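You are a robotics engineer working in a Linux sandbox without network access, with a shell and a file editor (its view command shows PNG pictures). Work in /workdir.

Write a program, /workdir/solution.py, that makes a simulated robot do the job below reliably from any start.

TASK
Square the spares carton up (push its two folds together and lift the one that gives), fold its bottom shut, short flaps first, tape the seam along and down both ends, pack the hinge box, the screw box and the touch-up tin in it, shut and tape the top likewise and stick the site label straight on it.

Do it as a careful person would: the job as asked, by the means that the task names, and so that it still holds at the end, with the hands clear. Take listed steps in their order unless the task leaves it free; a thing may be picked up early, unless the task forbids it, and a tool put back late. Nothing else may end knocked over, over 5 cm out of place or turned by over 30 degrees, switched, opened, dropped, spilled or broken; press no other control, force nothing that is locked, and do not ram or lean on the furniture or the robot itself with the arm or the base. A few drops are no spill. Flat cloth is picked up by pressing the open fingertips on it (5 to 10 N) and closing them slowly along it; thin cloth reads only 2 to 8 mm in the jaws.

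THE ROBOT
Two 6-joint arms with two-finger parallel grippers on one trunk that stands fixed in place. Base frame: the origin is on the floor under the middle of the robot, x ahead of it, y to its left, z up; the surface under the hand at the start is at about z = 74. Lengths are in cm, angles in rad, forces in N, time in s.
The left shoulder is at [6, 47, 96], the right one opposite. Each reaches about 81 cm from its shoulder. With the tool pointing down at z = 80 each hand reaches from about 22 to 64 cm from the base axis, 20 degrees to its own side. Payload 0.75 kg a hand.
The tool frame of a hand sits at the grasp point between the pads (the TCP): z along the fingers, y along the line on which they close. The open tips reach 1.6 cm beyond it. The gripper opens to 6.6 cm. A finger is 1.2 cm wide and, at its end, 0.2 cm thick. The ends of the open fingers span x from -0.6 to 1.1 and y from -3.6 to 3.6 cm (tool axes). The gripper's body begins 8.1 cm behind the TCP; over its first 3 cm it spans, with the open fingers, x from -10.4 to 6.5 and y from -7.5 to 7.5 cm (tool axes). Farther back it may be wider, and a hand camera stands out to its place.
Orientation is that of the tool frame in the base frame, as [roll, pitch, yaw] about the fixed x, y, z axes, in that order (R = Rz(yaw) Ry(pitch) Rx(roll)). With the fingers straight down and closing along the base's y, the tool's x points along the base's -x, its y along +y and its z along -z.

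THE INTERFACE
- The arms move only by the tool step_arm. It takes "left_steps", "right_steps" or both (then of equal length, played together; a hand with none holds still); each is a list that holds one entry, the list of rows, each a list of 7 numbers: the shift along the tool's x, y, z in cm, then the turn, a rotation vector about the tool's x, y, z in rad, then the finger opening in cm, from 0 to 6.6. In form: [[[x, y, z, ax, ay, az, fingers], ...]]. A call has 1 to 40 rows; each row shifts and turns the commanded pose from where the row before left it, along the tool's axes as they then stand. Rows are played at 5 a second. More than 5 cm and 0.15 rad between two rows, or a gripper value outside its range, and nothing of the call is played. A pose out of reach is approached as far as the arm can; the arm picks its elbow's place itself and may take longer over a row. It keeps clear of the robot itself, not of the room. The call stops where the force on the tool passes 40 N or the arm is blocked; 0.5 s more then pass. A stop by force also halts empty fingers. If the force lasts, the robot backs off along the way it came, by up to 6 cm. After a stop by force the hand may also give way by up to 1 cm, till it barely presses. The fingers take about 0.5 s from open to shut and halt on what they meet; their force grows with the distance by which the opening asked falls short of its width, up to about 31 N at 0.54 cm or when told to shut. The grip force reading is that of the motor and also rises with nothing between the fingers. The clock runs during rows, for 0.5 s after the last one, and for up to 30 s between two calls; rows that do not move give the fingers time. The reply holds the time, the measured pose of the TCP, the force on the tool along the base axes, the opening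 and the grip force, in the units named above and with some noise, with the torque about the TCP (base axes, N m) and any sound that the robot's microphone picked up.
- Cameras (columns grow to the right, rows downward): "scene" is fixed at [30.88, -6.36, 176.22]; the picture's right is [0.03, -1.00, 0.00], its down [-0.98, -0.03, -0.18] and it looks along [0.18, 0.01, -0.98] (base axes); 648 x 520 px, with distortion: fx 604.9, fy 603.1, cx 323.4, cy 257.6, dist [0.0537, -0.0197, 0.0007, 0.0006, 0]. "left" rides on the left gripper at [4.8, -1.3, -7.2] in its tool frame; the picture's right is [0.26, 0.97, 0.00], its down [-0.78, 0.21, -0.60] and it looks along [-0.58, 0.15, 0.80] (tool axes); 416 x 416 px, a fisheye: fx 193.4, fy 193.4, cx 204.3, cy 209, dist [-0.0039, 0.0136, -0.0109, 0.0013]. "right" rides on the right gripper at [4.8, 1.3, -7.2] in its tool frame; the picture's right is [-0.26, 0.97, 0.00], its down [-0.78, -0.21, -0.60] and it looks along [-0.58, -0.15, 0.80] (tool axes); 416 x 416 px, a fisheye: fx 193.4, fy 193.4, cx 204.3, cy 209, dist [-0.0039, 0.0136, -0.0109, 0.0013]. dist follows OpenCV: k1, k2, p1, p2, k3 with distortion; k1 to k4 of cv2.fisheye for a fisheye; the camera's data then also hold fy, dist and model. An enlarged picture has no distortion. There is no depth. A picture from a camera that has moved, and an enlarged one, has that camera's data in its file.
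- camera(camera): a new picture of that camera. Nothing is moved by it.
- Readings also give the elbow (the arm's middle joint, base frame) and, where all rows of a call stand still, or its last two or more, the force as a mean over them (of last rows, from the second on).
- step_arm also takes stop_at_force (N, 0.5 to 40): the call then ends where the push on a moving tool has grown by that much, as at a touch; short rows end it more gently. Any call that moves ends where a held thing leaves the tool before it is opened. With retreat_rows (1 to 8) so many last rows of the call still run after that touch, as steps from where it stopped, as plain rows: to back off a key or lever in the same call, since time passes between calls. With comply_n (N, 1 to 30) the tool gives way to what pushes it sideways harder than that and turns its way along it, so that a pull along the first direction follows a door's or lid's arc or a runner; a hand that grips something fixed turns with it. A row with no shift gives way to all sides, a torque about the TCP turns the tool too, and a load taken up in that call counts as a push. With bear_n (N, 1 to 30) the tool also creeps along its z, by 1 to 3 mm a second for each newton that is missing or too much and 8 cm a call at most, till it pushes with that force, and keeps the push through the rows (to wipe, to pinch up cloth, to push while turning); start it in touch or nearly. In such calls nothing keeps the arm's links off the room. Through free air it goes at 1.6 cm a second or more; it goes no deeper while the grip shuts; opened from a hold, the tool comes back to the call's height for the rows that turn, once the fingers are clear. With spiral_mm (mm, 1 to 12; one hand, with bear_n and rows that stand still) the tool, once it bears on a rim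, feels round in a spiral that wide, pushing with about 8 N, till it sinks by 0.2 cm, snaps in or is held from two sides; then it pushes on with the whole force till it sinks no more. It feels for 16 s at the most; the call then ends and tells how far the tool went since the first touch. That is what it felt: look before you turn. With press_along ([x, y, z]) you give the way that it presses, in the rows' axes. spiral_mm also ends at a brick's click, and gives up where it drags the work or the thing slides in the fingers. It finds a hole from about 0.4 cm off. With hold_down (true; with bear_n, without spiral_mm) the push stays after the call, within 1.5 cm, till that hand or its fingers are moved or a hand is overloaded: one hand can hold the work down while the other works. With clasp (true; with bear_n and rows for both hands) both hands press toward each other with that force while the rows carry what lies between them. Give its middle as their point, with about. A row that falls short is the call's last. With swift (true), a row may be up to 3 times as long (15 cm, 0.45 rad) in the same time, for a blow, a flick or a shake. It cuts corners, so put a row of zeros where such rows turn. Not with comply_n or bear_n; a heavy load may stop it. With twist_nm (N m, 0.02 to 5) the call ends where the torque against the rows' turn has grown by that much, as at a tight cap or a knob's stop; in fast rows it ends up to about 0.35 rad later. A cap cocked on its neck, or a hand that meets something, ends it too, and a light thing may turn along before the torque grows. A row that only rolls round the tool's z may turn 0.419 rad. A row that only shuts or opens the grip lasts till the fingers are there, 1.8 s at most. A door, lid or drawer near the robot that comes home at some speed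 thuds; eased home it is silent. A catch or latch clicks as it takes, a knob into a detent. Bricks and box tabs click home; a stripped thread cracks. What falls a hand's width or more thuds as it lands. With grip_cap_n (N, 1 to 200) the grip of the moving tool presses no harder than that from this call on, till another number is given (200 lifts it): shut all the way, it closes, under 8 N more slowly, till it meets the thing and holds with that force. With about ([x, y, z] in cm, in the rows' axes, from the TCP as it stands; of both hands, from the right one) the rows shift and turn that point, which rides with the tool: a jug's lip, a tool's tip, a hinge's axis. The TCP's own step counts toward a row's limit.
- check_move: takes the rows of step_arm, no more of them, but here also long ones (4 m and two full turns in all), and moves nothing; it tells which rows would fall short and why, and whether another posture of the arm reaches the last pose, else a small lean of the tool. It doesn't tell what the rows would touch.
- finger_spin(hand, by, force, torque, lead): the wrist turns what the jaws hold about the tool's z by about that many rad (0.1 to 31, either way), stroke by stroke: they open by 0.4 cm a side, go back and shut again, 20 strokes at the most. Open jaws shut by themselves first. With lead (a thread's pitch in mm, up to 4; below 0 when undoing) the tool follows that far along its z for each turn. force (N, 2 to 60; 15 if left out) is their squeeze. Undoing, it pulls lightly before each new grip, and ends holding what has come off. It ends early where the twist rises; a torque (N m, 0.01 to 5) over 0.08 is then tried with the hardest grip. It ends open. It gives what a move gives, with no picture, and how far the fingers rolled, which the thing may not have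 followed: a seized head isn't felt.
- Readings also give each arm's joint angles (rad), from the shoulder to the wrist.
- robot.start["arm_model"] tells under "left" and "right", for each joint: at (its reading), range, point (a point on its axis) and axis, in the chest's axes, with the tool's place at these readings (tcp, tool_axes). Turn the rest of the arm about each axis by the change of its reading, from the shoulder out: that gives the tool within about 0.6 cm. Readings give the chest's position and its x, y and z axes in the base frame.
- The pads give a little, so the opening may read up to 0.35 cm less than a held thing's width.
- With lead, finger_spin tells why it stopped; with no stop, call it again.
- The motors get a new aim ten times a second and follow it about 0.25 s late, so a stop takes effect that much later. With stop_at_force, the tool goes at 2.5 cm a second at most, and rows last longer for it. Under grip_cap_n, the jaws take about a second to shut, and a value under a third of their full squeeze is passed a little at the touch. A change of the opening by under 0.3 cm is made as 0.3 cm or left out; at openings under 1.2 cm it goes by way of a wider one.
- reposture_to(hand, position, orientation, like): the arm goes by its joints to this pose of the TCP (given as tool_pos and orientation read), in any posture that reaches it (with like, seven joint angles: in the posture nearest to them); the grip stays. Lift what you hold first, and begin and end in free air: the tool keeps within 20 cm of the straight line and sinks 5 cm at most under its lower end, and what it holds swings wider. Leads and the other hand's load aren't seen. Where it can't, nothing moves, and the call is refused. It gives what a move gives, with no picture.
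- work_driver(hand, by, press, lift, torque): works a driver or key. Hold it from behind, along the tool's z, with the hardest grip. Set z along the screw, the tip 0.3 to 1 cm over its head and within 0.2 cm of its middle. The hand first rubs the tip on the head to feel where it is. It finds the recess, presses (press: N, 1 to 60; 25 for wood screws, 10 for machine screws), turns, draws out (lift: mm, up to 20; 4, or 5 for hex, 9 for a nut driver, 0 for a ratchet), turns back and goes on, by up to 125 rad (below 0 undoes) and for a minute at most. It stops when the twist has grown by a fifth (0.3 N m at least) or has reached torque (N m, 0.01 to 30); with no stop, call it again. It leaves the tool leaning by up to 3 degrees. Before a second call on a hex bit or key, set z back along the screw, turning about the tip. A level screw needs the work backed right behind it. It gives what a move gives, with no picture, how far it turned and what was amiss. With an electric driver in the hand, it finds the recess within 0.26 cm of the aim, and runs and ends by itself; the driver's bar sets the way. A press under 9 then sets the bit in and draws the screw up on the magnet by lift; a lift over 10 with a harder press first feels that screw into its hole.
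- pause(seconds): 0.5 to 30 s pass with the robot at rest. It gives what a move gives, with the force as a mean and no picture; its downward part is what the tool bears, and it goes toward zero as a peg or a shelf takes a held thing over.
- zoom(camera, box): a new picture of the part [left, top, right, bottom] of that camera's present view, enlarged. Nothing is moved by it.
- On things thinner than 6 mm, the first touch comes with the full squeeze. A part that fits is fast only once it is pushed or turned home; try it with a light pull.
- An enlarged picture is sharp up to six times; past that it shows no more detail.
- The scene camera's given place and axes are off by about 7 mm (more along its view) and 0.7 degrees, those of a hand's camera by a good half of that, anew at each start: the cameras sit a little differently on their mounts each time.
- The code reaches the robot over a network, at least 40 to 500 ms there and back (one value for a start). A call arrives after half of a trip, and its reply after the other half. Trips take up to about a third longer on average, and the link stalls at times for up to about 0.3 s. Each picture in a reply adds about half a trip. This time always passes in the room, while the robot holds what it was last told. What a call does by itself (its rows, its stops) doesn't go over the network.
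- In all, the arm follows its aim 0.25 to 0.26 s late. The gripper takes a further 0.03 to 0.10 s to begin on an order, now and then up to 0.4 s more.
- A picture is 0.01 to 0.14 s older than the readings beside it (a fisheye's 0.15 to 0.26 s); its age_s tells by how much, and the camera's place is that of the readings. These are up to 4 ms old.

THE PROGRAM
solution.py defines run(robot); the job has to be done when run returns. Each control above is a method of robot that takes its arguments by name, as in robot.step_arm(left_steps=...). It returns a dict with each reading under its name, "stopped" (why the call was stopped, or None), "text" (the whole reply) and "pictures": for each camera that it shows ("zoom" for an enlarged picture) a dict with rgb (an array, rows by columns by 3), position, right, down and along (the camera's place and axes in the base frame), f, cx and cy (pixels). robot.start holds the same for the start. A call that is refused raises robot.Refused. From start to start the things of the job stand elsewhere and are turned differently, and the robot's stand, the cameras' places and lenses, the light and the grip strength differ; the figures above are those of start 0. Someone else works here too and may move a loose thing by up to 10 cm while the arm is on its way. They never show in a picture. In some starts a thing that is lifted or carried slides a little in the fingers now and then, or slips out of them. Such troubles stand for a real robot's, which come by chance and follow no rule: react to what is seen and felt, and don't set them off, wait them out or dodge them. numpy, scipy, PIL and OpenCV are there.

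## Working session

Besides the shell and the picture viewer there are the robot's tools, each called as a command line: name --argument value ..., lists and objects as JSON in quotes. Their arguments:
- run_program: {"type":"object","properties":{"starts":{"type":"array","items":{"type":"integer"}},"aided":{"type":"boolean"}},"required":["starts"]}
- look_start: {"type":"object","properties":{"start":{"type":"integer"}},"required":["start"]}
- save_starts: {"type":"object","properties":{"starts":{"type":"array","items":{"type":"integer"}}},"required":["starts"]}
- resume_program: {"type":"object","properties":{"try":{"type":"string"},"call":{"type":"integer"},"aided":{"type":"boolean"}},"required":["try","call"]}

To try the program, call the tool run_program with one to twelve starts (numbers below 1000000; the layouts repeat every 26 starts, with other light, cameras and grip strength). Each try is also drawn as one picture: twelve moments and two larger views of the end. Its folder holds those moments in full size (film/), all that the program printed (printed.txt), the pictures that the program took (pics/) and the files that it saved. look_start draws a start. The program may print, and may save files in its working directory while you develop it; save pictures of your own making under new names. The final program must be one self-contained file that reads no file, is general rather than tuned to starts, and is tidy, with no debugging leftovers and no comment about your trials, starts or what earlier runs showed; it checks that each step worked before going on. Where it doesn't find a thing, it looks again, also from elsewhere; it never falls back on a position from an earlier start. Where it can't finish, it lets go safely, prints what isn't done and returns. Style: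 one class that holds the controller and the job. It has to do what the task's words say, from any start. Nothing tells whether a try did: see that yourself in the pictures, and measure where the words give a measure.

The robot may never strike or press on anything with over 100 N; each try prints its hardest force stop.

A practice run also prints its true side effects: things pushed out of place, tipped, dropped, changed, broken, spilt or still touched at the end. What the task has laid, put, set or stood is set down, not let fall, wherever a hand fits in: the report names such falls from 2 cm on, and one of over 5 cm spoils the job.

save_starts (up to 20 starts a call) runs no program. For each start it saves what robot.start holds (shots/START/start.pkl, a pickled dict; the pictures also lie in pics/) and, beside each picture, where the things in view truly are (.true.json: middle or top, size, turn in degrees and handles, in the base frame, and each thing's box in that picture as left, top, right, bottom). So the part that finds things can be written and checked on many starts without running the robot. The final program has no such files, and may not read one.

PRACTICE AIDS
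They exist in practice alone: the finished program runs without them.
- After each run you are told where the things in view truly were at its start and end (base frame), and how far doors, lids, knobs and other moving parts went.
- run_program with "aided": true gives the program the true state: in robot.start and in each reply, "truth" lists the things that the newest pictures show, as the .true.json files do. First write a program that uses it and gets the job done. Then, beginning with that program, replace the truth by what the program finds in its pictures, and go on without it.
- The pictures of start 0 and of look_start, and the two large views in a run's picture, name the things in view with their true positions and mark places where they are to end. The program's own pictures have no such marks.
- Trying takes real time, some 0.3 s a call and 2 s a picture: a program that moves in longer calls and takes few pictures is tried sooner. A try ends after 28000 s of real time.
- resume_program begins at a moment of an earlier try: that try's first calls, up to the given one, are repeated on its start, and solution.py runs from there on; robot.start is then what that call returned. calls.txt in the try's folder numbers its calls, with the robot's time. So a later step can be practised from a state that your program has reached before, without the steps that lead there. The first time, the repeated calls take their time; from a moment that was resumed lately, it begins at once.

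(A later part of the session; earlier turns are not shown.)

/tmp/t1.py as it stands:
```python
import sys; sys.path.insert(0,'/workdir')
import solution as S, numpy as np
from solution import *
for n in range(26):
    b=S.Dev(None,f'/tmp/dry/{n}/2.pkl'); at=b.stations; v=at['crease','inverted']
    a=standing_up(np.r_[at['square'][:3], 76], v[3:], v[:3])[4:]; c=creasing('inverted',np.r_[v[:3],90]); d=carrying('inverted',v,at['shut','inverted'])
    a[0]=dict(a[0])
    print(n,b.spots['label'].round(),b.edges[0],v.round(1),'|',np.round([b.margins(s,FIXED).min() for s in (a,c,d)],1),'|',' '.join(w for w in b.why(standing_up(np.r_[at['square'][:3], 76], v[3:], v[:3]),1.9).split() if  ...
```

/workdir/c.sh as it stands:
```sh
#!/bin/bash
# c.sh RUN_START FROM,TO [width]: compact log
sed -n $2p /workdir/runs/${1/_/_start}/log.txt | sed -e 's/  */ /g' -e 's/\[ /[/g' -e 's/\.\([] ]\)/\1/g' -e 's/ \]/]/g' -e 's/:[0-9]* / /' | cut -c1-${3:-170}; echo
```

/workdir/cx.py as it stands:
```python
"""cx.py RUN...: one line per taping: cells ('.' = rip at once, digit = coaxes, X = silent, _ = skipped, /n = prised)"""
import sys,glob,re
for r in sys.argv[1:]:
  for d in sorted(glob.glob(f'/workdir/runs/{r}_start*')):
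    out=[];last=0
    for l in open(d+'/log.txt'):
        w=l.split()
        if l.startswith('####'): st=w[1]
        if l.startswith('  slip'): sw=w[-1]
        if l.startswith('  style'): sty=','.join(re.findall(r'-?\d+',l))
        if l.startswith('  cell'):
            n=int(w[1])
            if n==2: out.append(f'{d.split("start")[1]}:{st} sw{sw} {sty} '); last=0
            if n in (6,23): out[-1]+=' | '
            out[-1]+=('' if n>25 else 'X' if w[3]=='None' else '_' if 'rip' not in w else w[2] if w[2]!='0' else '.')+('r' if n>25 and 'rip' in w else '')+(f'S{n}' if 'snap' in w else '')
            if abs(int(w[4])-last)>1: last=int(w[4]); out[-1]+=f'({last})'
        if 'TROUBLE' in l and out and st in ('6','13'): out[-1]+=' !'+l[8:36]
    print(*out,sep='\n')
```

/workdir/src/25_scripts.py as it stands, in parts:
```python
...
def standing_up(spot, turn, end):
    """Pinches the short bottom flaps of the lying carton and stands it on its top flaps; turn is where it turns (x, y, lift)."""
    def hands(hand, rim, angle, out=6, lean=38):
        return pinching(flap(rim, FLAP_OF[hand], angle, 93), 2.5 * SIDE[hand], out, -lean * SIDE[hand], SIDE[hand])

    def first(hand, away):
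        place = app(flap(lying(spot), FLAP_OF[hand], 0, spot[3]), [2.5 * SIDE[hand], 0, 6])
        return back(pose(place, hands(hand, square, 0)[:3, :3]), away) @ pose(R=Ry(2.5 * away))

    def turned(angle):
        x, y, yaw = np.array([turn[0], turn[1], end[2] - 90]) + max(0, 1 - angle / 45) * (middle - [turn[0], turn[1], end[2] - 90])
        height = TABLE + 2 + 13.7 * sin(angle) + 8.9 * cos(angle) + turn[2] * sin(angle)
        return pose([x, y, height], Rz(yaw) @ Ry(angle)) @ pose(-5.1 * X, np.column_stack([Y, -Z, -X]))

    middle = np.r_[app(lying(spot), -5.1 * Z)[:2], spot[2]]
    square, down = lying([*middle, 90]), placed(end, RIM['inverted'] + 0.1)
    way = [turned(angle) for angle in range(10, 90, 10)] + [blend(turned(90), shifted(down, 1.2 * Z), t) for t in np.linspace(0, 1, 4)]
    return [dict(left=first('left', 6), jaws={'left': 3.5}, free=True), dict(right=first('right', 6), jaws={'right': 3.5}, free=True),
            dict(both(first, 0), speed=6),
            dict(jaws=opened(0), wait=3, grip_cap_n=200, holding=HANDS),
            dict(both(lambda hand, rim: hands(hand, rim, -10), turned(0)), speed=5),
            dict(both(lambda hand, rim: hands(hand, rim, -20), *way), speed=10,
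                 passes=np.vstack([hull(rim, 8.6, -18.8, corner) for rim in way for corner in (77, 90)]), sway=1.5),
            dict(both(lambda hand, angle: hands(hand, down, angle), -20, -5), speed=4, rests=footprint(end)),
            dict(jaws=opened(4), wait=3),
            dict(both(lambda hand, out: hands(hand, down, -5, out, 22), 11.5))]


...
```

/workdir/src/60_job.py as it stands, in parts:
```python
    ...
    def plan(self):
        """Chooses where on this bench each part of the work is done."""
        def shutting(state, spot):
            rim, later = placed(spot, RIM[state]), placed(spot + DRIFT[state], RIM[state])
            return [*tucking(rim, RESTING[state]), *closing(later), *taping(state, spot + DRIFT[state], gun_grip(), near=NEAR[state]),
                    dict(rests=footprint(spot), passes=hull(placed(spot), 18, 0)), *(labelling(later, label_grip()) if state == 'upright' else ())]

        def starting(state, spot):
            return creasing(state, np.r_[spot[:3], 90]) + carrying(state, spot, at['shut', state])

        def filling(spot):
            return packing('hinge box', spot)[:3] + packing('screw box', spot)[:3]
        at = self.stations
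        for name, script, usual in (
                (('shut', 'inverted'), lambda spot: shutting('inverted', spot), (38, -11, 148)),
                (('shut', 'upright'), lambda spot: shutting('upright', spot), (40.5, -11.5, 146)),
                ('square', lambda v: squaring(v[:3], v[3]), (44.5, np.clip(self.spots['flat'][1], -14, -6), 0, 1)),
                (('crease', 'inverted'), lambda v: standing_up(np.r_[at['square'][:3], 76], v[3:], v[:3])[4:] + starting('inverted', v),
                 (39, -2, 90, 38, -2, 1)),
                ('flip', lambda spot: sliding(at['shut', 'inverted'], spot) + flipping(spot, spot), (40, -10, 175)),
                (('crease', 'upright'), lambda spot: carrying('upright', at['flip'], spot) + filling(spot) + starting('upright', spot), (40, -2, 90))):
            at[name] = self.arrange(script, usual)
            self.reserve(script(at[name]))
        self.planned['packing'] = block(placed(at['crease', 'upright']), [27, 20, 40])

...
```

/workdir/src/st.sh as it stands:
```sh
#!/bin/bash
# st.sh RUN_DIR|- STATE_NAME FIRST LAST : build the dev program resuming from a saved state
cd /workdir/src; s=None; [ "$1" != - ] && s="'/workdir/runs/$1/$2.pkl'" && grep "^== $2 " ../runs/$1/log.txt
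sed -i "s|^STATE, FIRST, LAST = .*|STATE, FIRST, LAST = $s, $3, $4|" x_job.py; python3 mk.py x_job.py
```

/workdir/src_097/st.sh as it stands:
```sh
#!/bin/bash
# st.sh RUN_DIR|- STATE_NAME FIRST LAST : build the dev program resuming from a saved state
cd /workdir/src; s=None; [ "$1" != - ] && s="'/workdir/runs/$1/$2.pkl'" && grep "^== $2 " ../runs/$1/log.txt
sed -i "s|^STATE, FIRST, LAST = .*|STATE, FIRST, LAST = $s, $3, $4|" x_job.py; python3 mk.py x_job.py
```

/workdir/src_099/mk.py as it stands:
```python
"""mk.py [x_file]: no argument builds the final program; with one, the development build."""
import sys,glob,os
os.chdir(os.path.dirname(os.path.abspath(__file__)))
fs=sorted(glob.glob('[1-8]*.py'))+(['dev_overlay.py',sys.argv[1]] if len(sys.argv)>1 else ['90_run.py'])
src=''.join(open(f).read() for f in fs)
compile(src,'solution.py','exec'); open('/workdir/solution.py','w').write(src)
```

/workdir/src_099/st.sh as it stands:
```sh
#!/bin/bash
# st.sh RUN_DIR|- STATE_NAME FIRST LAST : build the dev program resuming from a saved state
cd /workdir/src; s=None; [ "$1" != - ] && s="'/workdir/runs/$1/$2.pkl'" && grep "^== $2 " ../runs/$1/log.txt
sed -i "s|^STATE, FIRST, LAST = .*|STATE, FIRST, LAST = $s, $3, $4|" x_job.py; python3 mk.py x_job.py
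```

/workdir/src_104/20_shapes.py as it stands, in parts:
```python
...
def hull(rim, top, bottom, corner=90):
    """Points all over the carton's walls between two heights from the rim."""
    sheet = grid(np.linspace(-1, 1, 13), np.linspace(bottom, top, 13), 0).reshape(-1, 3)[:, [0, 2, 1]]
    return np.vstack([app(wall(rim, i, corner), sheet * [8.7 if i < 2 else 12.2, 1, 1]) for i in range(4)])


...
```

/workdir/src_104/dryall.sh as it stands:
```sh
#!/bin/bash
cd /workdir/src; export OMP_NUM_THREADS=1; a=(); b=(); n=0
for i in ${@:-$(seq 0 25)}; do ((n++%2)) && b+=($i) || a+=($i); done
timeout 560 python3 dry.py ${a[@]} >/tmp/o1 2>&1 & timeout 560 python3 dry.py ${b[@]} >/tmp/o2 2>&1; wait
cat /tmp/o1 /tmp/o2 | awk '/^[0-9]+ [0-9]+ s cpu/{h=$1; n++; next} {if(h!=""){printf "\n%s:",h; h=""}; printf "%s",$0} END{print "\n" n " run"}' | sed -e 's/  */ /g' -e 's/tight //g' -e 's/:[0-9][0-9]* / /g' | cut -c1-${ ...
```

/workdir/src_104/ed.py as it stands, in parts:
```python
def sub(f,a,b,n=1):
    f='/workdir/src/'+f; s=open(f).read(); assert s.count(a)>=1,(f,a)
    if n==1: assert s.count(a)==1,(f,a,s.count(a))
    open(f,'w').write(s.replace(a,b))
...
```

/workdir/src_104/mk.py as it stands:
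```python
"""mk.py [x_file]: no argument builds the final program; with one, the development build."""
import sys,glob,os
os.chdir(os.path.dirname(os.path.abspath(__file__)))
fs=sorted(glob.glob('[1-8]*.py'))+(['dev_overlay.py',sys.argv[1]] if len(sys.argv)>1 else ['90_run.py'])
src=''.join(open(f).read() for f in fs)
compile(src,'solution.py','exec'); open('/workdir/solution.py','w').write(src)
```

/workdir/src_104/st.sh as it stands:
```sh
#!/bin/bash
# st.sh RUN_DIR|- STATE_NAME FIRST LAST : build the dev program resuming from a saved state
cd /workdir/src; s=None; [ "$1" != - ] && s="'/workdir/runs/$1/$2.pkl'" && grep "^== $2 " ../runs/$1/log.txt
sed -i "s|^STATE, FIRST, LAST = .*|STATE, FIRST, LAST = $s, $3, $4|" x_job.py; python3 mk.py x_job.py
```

```bash
cd /workdir/src; cat > /tmp/e1.py <<'E'
from ed import *
f='25_scripts.py'
sub(f,"""speed=10,
                 passes=np.vstack([hull(rim, 8.6, -18.8, corner) for rim in way for corner in (77, 90)]), sway=1.5),""","""speed=10, passes=swept, sway=np.linspace(0, 6, len(swept)).clip(max=2)),""")
sub(f,"""for t in np.linspace(0, 1, 4)]
""","""for t in np.linspace(0, 1, 4)]
    swept = np.vstack([hull(rim, 8.6, -18.8, corner) for rim in way for corner in (77, 90)])
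""")
f='60_job.py'
sub(f,"""        at = self.stations
""","""        at, feeder = self.stations, self.spots['label'][:2]
""")
sub(f,"(39, -2, 90, 38, -2, 1)),","(*np.clip(feeder - (16, 18), (36, -5), (39, -2)), 90, *np.clip(feeder - (21, 22), (33, -12), (38, -2)), 1)),")
E
PYTHONPATH=. python3 /tmp/e1.py; ./st.sh - - 0 99; ./dryall.sh; cd /tmp;  python3 t1.py | sed 's/c5[a-z]* box=[-0-9.]*//g; s/c5tin=[-0-9.]*//g'
```

```text
26 run
0 [60. 13.  0.] 30.7 [38.5 -4.7 90.5 38.  -9.   1. ] | [2.  2.9 2.1] | r5sing=1.3 |  | 
1 [56. 23.  0.] 25.7 [39.  -2.  90.  34.5 -2.   1. ] | [1.7 4.3 3.5] | l5sing=1.8 |  | 
2 [54. 22. -6.] 25.7 [37.5 -2.  90.  33.  -2.   1. ] | [2.  5.2 3.5] |  |  | 
3 [ 56.  18. -14.] 25.7 [39.  -2.  90.  35.5 -4.3  1. ] | [2.6 4.3 3.5] | r5sing=1.8 |  | 
4 [59. 15. -7.] 25.7 [39.  -2.9 90.  37.8 -6.9  1. ] | [2.5 3.7 2.9] | r5sing=1.4 |  | 
5 [52. 13.  3.] 25.7 [35.  -5.9 89.2 32.8 -8.6  0.8] | [1.9 3.8 3. ] | r5sing=1.1 |  |  
6 [60. 10.  0.] 25.7 [ 38.7  -4.8  91.3  37.5 -11.6   0.7] | [1.9 2.8 2.3] | r5sing=1.3 |  |  
7 [56. 13.  0.] 25.7 [37.9 -5.4 90.6 34.5 -9.   1. ] | [1.9 2.8 2.3] | r5sing=1.7 |  | 
8 [54. 15. -1.] 25.7 [36.7 -4.4 90.  33.  -7.3  1. ] | [1.1 4.  3.5] |  |  | 
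9 [50. 23.  0.] 25.7 [36.  -2.  88.5 32.7 -1.8  0.9] | [1.5 5.8 3.3] | r5sing=1.0 |  | 
10 [56. 13.  0.] 25.7 [37.9 -5.4 90.6 34.5 -9.   1. ] | [1.5 2.8 2.3] | r5sing=1.8 |  | 
11 [63.  5. 35.] 25.7 [ 38.1  -4.4  88.8  37.  -11.    0.1] | [1.8 3.1 2.3] | r5sing=1.0 |  |  
12 [ 63.   5. -21.] 35.7 [ 38.8  -4.7  91.4  37.5 -11.6   0.8] | [1.3 2.9 1.8] | r5sing=1.1 |  | 
13 [61. 14.  6.] 35.7 [39. -4. 90. 38. -8.  1.] | [2.  3.1 1.8] | r5sing=1.6 |  | 
14 [56. 13.  0.] 25.7 [37.3 -4.9 88.  33.8 -8.4  0.4] | [1.8 3.1 2.3] | r5sing=1.0 |  | 
15 [ 62.  17. -19.] 25.7 [39.  -2.  90.  38.  -5.1  1. ] | [2.1 4.3 3.5] | l5sing=1.3 |  | 
16 [56. 10. 32.] 20.7 [ 38.   -5.3  90.6  35.3 -12.    1. ] | [1.7 2.8 2.3] | r5sing=1.6 |  | 
17 [60. 12. -9.] 25.7 [ 38.5  -4.7  90.5  38.  -10.    1. ] | [2.  2.9 2.3] | r5sing=1.4 |  |  
18 [58. 20. -5.] 25.7 [39.  -2.  90.  37.2 -2.   1. ] | [2.9 4.3 3.5] | r5sing=1.8 |  | 
19 [52.  8.  8.] 20.7 [ 34.   -5.3  87.6  31.6 -12.1  -1.7] | [0.8 4.6 2.8] | r5sing=0.7 |  |  
20 [60. 18.  0.] 30.7 [39. -2. 90. 38. -4.  1.] | [3.1 4.3 2.1] | r5sing=1.6 |  | 
21 [56.  8.  0.] 25.7 [ 37.1  -6.   90.1  34.5 -12.    1. ] | [1.9 2.7 2.3] | r5sing=1.3 |  |  
22 [ 54.  27. -13.] 25.7 [37.7 -2.  90.  33.  -2.   1. ] | [1.7 5.1 3.5] | l5sing=1.9 |  | 
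23 [56.  1. -5.] 25.7 [ 37.   -4.6  86.2  32.2 -15.2  -1.5] | [1.2 3.2 2.2] | l5reach=1.9 l6reach=1.8 r4j6=1.9 r5sing=0.8 |  |  
24 [65. 19.  0.] 35.7 [39.  -2.  90.  38.  -3.2  1. ] | [2.3 4.3 1.8] | r5sing=1.6 |  | 
25 [57. 16.  5.] 30.7 [39.  -2.4 90.  36.4 -6.4  1. ] | [2.  4.1 2.1] | r5sing=1.2 |  |  
```

```bash
cd /workdir/src; ./st.sh 106_start123 8 8 9
```

```text
== 8 call 319 t 744
```

resume_program --try "106_start123" --call 319 --aided true

```text
start 123: the program ran to its end; ended at 892 s after 59 calls; force stops 0; side effects: none; picture: runs/108_start123/film.png
truly, at the start (base frame, cm): hinge box middle [38.9, 14.6, 75.8], turned -115.0 degrees; spares carton inside top [33.0, -17.3, 82.8], turned -106.0 degrees; screw box middle [39.3, 0.7, 75.9], turned -79.0 degrees; touch-up tin middle [28.7, 2.1, 76.0], turned 103.0 degrees; site label middle [51.7, 8.0, 81.5], turned -82.0 degrees; spares carton back top flap middle [41.8, -37.4, 75.2], turned to 0.0 degrees (shut 90.0, open 0.0); spares carton front top flap middle [46.4, -21.0, 74.2], turned to 0.0 degrees (shut 90.0, open 0.0); spares carton left top flap middle [47.0, -17.5, 74.9], turned to 0.0 degrees (shut 90.0, open 0.0); spares carton back wall middle [32.7, -34.8, 75.2], turned to 178.0 degrees (shut 90.0, open 0.0); spares carton left wall middle [38.3, -15.1, 74.9], turned to 2.0 degrees (shut 90.0, open 0.0); label feeder middle [54.3, 8.4, 77.7], turned -82.0 degrees; spares carton left bottom flap middle [29.6, -12.7, 74.9], turned to 0.0 degrees (shut 90.0, open 0.0); spares carton back bottom flap middle [23.7, -32.3, 75.2], turned to 0.0 degrees (shut 90.0, open 0.0); spares carton front bottom flap middle [28.3, -15.9, 74.2], turned to 0.0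 degrees (shut 90.0, open 0.0); carton leaflet middle [76.7, -30.9, 87.3], turned -83.0 degrees; red tape gun middle [43.0, -56.9, 76.9], turned 0.0 degrees
truly, at the end (base frame, cm): spares carton middle [28.1, -3.6, 79.2], turned 96.0 degrees; hinge box middle [58.0, 25.2, 75.8], turned 90.0 degrees; spares carton inside top [36.7, -2.7, 74.8], turned 96.0 degrees; screw box middle [30.1, 25.4, 75.9], turned -89.0 degrees; touch-up tin middle [48.2, 25.4, 76.0], turned 103.0 degrees; site label middle [51.7, 8.0, 81.5], turned -82.0 degrees; spares carton left top flap middle [38.0, -14.6, 88.2], turned to 0.0 degrees (shut 90.0, open 0.0); spares carton right top flap middle [35.4, 9.6, 88.2], turned to -0.1 degrees (shut 90.0, open 0.0); red tape gun middle [44.0, -56.8, 76.9], turned 0.0 degrees; spares carton left wall middle [38.0, -14.6, 79.2], turned to 88.6 degrees (shut 90.0, open 0.0); spares carton front top flap middle [28.0, -3.7, 88.6], turned to -0.5 degrees (shut 90.0, open 0.0)
truly, parts that move: spares carton back top flap turns from 90 (shut) to 0 (open) degrees: 0 at the start, -1.6 to 1.6 on the way, -1.1 at the end; spares carton front top flap turns from 90 (shut) to 0 (open) degrees: 0 at the start, -0.7 to 1.3 on the way, -0.5 at the end; spares carton left top flap turns from 90 (shut) to 0 (open) degrees: 0 at the start, 0 to 0 on the way, 0 at the end; spares carton back wall turns from 90 (shut) to 0 (open) degrees: 178 at the start, 91.3 to 178 on the way, 91.4 at the end; spares carton left wall turns from 90 (shut) to 0 (open) degrees: 2 at the start, 2 to 88.7 on the way, 88.6 at the end; spares carton left bottom flap turns from 90 (shut) to 0 (open) degrees: 0 at the start, 0 to 90 on the way, 89.9 at the end; spares carton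 back bottom flap turns from 90 (shut) to 0 (open) degrees: 0 at the start, 0 to 90.3 on the way, 90.2 at the end; spares carton front bottom flap turns from 90 (shut) to 0 (open) degrees: 0 at the start, 0 to 90.2 on the way, 90.1 at the end
```

```bash
cd /workdir; ./c.sh 108_123 12,50 190 | grep -v "^ T"; cd src; ./st.sh 104_start44 6t 6 8
```

```text
 find inverted share [0.41 0.92] [39.1 -10.5 172.6 88.5 90 90 90 90] true [38.5 -10.2 173 88.7 90 90 90.2 90.3]
[334] turn_over R p[39.5 -8.5 98.3] e[0.2 0.2 -0.2] F[-5 -5 -1] w6.59
 find inverted share [0.69 0.69] [39 -10.5 172.5 88.2 90 90 90 90] true [38.5 -10.2 173 88.7 90 90 90.2 90.3]
[337] turn_over R p[39.2 -8.7 94.7] e[-0.1 0 0.2] F[-0 -1 15] w6.56
[338] turn_over R p[35.7 -9.1 94.7] e[0.6 -0.9 0.2] F[6 4 6] w6.56
[339] turn_over R p[35.2 -8.4 99.6] e[0.2 -0.2 0.1] F[2 1 -3] w6.59
[340] review R p[31 -42.4 111.2] e[-0.1 -0.4 -0.1] F[4 1 2] w6.59
 find inverted share [0.93] [35.5 -10.6 171.2 89 90 90 90 90] true [35 -10.4 171 88.7 90 90 90.2 90.3]
[343] turn_over L p[38.1 2.2 86.4] e[0.4 -0.1 0] F[-4 2 2] w5.54
[344] turn_over R p[41.9 -37.2 123] e[-0.2 0.2 0.1] F[3 2 3] w5.48
[346] turn_over R p[33.3 -23.5 86] e[-0.1 0 -0.4] F[-1 1 2] w5.48
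 find inverted share [0.94] [35.5 -10.7 171.4 88.6 90 90 90 90] true [35 -10.4 171 88.7 90 90 90.2 90.3]
[350] transform L p[37.3 -0.3 86.4] e[0 -0 0] F[-4 4 3] w5.54 R p[33.7 -21.2 85.8] e[-0.1 -0.1 -0.6] F[-2 -1 -4] w5.48
[351] transform L p[37.4 -0.3 86.4] e[0.1 -0.1 -0] F[-0 14 2] w5.54 R p[33.9 -21.2 85.9] e[0.1 -0.1 -0.5] F[-3 -12 -3] w5.48
[352] transform L p[37.3 -0.3 90.3] e[0 -0.1 0.6] F[8 6 -4] w5.56 R p[33.8 -21.1 89.8] e[-0 -0.1 0.1] F[2 -10 -8] w5.48
[353] transform L p[35.9 0.3 93.5] e[-0.4 -0.2 -0.6] F[2 11 -7] w5.59 R p[33.2 -20.5 94] e[-0.1 -0.1 -0.1] F[-2 -10 4] w5.48
[354] transform L p[36.3 0.6 80.7] e[-0 0.1 -0.2] F[-2 14 5] w5.56 R p[33.5 -20.4 81.2] e[0.2 0 0.4] F[-3 -11 11] w5.4
[355] transform L p[36.5 0.5 80.8] e[0.2 -0.1 -0.1] F[-3 3 2] w5.54 R p[33.5 -20.4 80.9] e[0.2 0 0.1] F[1 -1 3] w5.48
[356] transform L p[36.9 3.4 82.7] e[0.2 -0 0.6] F[3 -3 -5] w5.54 R p[33 -23.4 82.8] e[0.2 -0.1 0.7] F[1 0 -5] w5.48
[357] transform L p[31.5 42.4 110.8] e[0.1 0.3 -0.1] F[0 0 -2] w5.54
[358] transform R p[39.6 -31.6 132.6] e[0.3 -0.1 -0.2] F[1 -0 -3] w5.48
[360] transform R p[31.1 -42 111] e[0 0 -0.3] F[-3 -1 -2] w5.48
 identify upright [('inverted', np.float64(0.74)), ('inverted', np.float64(0.74)), ('upright', np.float64(0.95)), ('upright', np.float64(0.94))] [35.1 -9.8 172 91.9 -1.1 2 3.5 3.3] true [34.
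[363] carry L p[28.5 -0.3 95.6] e[-0.5 -0.1 -0.2] F[-2 6 -1] w4.02
[364] carry R p[38.9 -19.1 96.6] e[0 0.1 -0.2] F[-5 -4 -1] w4.0
 find upright share [0.92] [35 -9.9 172.6 92.1 -0.1 1.3 2.6 1.9] true [34.8 -9.9 173 88.6 0 -0.1 0.9 0]
[368] carry L p[32.8 -0.4 90.9] e[0.4 0.2 0] F[-2 3 1] w4.02 R p[37.7 -19.2 90.9] e[-0.2 -0.2 -0] F[-0 -0 2] w4.0
[369] carry L p[32.7 -0.5 90.9] e[0.4 0.1 -0] F[-2 5 1] w0.27 R p[37.5 -19 90.7] e[-0.4 0 -0.2] F[-0 1 3] w0.27
[370] carry L p[32.6 -0.6 90.9] e[0.2 0.1 -0] F[-1 5 0] w0.27 R p[37.5 -18.9 90.8] e[-0.4 0.1 -0.1] F[-4 -2 0] w0.24
[371] carry L p[45.5 1.9 91.9] e[-0.2 -0.2 -0.2] F[-6 4 -1] w0.27 R p[28.9 -7.1 91.9] e[-0.1 0.1 -0.2] F[-3 -2 -1] w0.27
[372] carry L p[45.5 1.9 91] e[-0.2 -0.3 -0] F[-1 -0 3] w0.27 R p[28.8 -7.2 90.9] e[-0.1 -0 -0.1] F[0 1 4] w0.27
[373] carry L p[45.9 2.2 90.8] e[0.2 0.1 -0.2] F[-1 1 1] w3.48 R p[28.8 -7.2 90.8] e[-0.2 -0 -0.2] F[-1 -2 -0] w3.46
[374] carry L p[45.9 5.9 95.8] e[0.5 0.4 -0] F[6 -6 -1] w3.48 R p[29.5 -8.5 96.9] e[0.4 -0.2 0.1] F[-0 2 -3] w3.46
[375] review L p[31.6 42.5 110.4] e[0.3 0.4 -0.5] F[4 -1 2] w3.48
[376] review R p[30.8 -42.3 111.2] e[-0.3 -0.3 -0.1] F[3 2 2] w3.46
 find upright share [0.98] [37.1 -2.6 95.6 91.7 1.5 0.4 2.6 0.5] true [36.7 -2.7 96 88.6 0 -0.1 -0.5 -1.1]
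== 9 call 378 t 891

== 6t call 207 t 492
```

resume_program --try "104_start44" --call 207 --aided true

```text
start 44: the program ran to its end; ended at 725 s after 91 calls; force stops 0; side effects: none; picture: runs/109_start44/film.png
truly, at the start (base frame, cm): hinge box middle [45.1, 16.9, 75.8], turned -96.0 degrees; spares carton inside top [37.7, -14.9, 82.8], turned -54.0 degrees; screw box middle [34.3, 11.7, 75.9], turned -124.0 degrees; touch-up tin middle [33.2, 21.3, 76.0], turned -146.0 degrees; site label middle [58.2, 20.2, 81.5], turned -95.0 degrees; spares carton left bottom flap middle [31.9, -14.8, 74.9], turned to 0.0 degrees (shut 90.0, open 0.0); spares carton left wall middle [39.2, -9.5, 74.9], turned to 2.0 degrees (shut 90.0, open 0.0); spares carton front bottom flap middle [33.7, -17.8, 74.2], turned to 0.0 degrees (shut 90.0, open 0.0); spares carton left top flap middle [46.4, -4.1, 74.9], turned to 0.0 degrees (shut 90.0, open 0.0); spares carton front top flap middle [48.8, -6.7, 74.2], turned to 0.0 degrees (shut 90.0, open 0.0); spares carton back bottom flap middle [43.7, -31.5, 75.2], turned to 0.0 degrees (shut 90.0, open 0.0); spares carton back wall middle [51.3, -26.0, 75.2], turned to 178.0 degrees (shut 90.0, open 0.0); spares carton back top flap middle [58.9, -20.4, 75.2], turned to 0.0 degrees (shut 90.0, open 0.0)
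truly, at the end (base frame, cm): spares carton middle [33.7, -15.7, 87.6], turned -35.0 degrees; hinge box middle [44.9, 31.9, 75.8], turned 1.0 degrees; spares carton inside top [38.7, -8.6, 92.1], turned -35.0 degrees; screw box middle [31.1, 33.6, 75.9], turned 1.0 degrees; touch-up tin middle [40.6, 41.8, 76.0], turned -146.0 degrees; site label middle [58.2, 20.2, 81.5], turned -95.0 degrees; spares carton front bottom flap middle [36.2, -12.1, 92.7], turned to 90.2 degrees (shut 90.0, open 0.0); spares carton right bottom flap middle [45.5, -13.2, 92.3], turned to 90.0 degrees (shut 90.0, open 0.0); spares carton right wall middle [49.0, -15.8, 87.6], turned to 87.9 degrees (shut 90.0, open 0.0); red tape gun middle [44.7, -53.1, 76.9], turned 0.0 degrees; spares carton left bottom flap middle [32.5, -4.3, 92.3], turned to 90.0 degrees (shut 90.0, open 0.0); spares carton front top flap middle [33.7, -15.7, 78.3], turned to 0.4 degrees (shut 90.0, open 0.0); spares carton back bottom flap middle [41.8, -5.4, 92.7], turned to 90.3 degrees (shut 90.0, open 0.0)
truly, parts that move: spares carton left bottom flap turns from 90 (shut) to 0 (open) degrees: 0 at the start, -17.5 to 138.6 on the way, 90 at the end; spares carton left wall turns from 90 (shut) to 0 (open) degrees: 2 at the start, 2 to 135 on the way, 87.9 at the end; spares carton front bottom flap turns from 90 (shut) to 0 (open) degrees: 0 at the start, -1.5 to 90.3 on the way, 90.2 at the end; spares carton left top flap turns from 90 (shut) to 0 (open) degrees: 0 at the start, 0 to 0.2 on the way, 0.2 at the end; spares carton front top flap turns from 90 (shut) to 0 (open) degrees: 0 at the start, -5.8 to 1.8 on the way, 0.4 at the end; spares carton back bottom flap turns from 90 (shut) to 0 (open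) degrees: 0 at the start, -0.4 to 90.3 on the way, 90.3 at the end; spares carton back wall turns from 90 (shut) to 0 (open) degrees: 178 at the start, 45 to 178 on the way, 92.1 at the end; spares carton back top flap turns from 90 (shut) to 0 (open) degrees: 0 at the start, 0 to 17.6 on the way, 7.7 at the end
```

```bash
cd /workdir; ./c.sh 109_44 1,40 190; python3 cx.py 109
```

```text
#### 6 shut t=492 cpu=1 mem=95
[208] inspect R p[41.6 -15.7 109.1] e[-0.1 -0 -0.1] F[-3 -3 -1] w6.55
 find inverted share [0.88] [39.5 -9.3 145.2 87.9 90 90 90 90] true [38.7 -8.7 145 87.7 90 90 90.3 48.8]
 confirm lit card 0000
TROUBLE the long flaps are not shut [('shut', 2049), ('<lambda>', 2439), ('find_seam', 1938), ('confirm', 2272), ('confirm', 1610)]
 T bbf=49 fbf=90 lbf=90 rbf=90 btf=8 ftf=2 ltf=0 bw=92 lw=88 rw=88 | inside [38.7, -8.7, 92.1] y-35.0 tNone | spares [33.7, -15.9, 87.6] y-35.0 t90
[213] let_go L p[32.3 -8.2 94.6] e[-0.9 -0.4 -0] F[-3 4 5] w4.54 R p[41.7 -15.6 109.1] e[-0 0.1 -0] F[-7 -5 -5] w6.55
[214] let_go L p[32.4 -8.2 94.7] e[-0.8 -0.4 0] F[-3 6 4] w5.5 R p[41.7 -15.6 109.1] e[-0 0.1 -0] F[-6 -6 -4] w6.55
[215] let_go L p[31.2 -6.6 99.6] e[-0.2 0.1 -0.2] F[1 0 -3] w5.54
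[216] let_go L p[31.2 42.3 110.7] e[-0.2 0.2 -0.3] F[3 -2 3] w5.54
[217] let_go R p[41.6 -15.7 115] e[0.2 0.2 -0.1] F[-7 -6 -6] w6.55
[218] let_go R p[31.3 -42.1 110.7] e[0.1 0 -0.3] F[4 1 4] w6.55
 identify inverted [('inverted', np.float64(0.86))] [39.4 -9.1 142.5 88.5 90 90 90 90] true [38.7 -8.5 144 87.7 88.9 88.8 53.2 48.8]
[221] fold_longs L p[45.7 -0.6 99.3] e[0.1 -0.2 -0.7] F[-8 7 -0] w0.0
[222] fold_longs R p[32.6 -20.5 92.2] e[0.3 -0 -0.1] F[-3 -3 1] w0.0
[223] fold_longs L p[41.8 -5.5 95.5] e[0.6 0.3 0.8] F[1 -1 6] w0.0 R p[34.1 -18.3 92.2] e[-0 -0.2 -0.1] F[-4 -4 1] w0.0
[224] fold_longs L p[41.8 -5.4 94.7] e[0.6 0.4 0] F[6 -6 25] w0.0
[225] fold_longs R p[34.3 -18.1 100.3] e[-0 -0.3 -0.1] F[-3 -3 -1] w0.0
[226] fold_longs L p[42.1 -5.1 94.6] e[0.9 0.7 -0] F[-0 1 23] w0.0 R p[38 -13.1 94.7] e[-0.2 -0.2 0.1] F[2 -1 21] w0.0
[227] fold_longs L p[44.6 -1.9 100.5] e[0.4 0.3 0.6] F[0 0 -3] w0.0
[228] fold_longs L p[37.3 -2.7 100.3] e[0.3 0.3 0.3] F[0 -2 3] w4.58
[229] fold_longs L p[35.1 -5.1 94.6] e[0.2 0.6 -0.1] F[-3 4 16] w4.58
[230] fold_longs L p[34.7 -5.4 94.6] e[-0.1 0.3 -0] F[1 -1 27] w4.54 R p[35.9 -18.2 100.1] e[-0.2 -0.2 -0.1] F[4 3 -0] w0.0
[231] inspect R p[41.6 -15.9 108.9] e[0 -0.3 -0.2] F[-6 -6 -4] w6.57
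 find inverted share [0.95] [39.5 -8.9 143.8 88.6 90 90 90 90] true [38.7 -8.4 144 87.8 90 90 90.3 90.3]
 confirm lit card 9999
 confirm lit card 9999
 seam right [3.63 -0.06 0]
 seam scene [0.71 -0.12 2.25]
== 6t call 234 t 553
[235] tape L p[34.8 -5.4 94.6] e[-0.1 0.3 -0] F[-0 -1 27] w4.54
[236] take_gun R p[41.4 -54.6 86.3] e[0.1 0.3 0] F[6 -1 -2] w5.47
[237] take_gun R p[41.1 -54.8 82.2] e[-0.2 0.1 -0.1] F[1 -0 2] w5.47
 find gun share [0.91] [44.9 -53.5 -5] true [44.6 -53.1 -5]
[239] take_gun R p[41.1 -54.9 82.1] e[-0.2 0 -0.2] F[-1 0 2] w5.47
[240] take_gun R p[41.5 -55 76.4] e[0.2 -0.1 0.1] F[-0 0 3] w5.47
[241] take_gun R p[41.5 -55 76.3] e[0.3 -0.1 0] F[-0 -1 8] w2.26
[242] take_gun R p[41.5 -54.7 87.2] e[0.2 0.2 0.3] F[6 -4 -9] w2.19 roller [-44.5 27.6 -7] aim [-44.5 28 -7.5] s-6
 slip [0.49 0.49 0.48 0.42 0.36 0.17] roller [0.12 0 -1.72] swing 5.0
 gun in hand (age 0) centre [0 0.3 -0.9] handle [-0 0.2 -0.6] pivot 1.7

44:6 sw6.6 0,6,165,0 ... | ............ | ...S27
```

```bash
cd /workdir/src; ./st.sh - - 0 99; df -h /workdir | tail -1; du -sh ../runs
```

```text
/dev/vda        252G   11G   71G  13% /
8.6G	../runs
```

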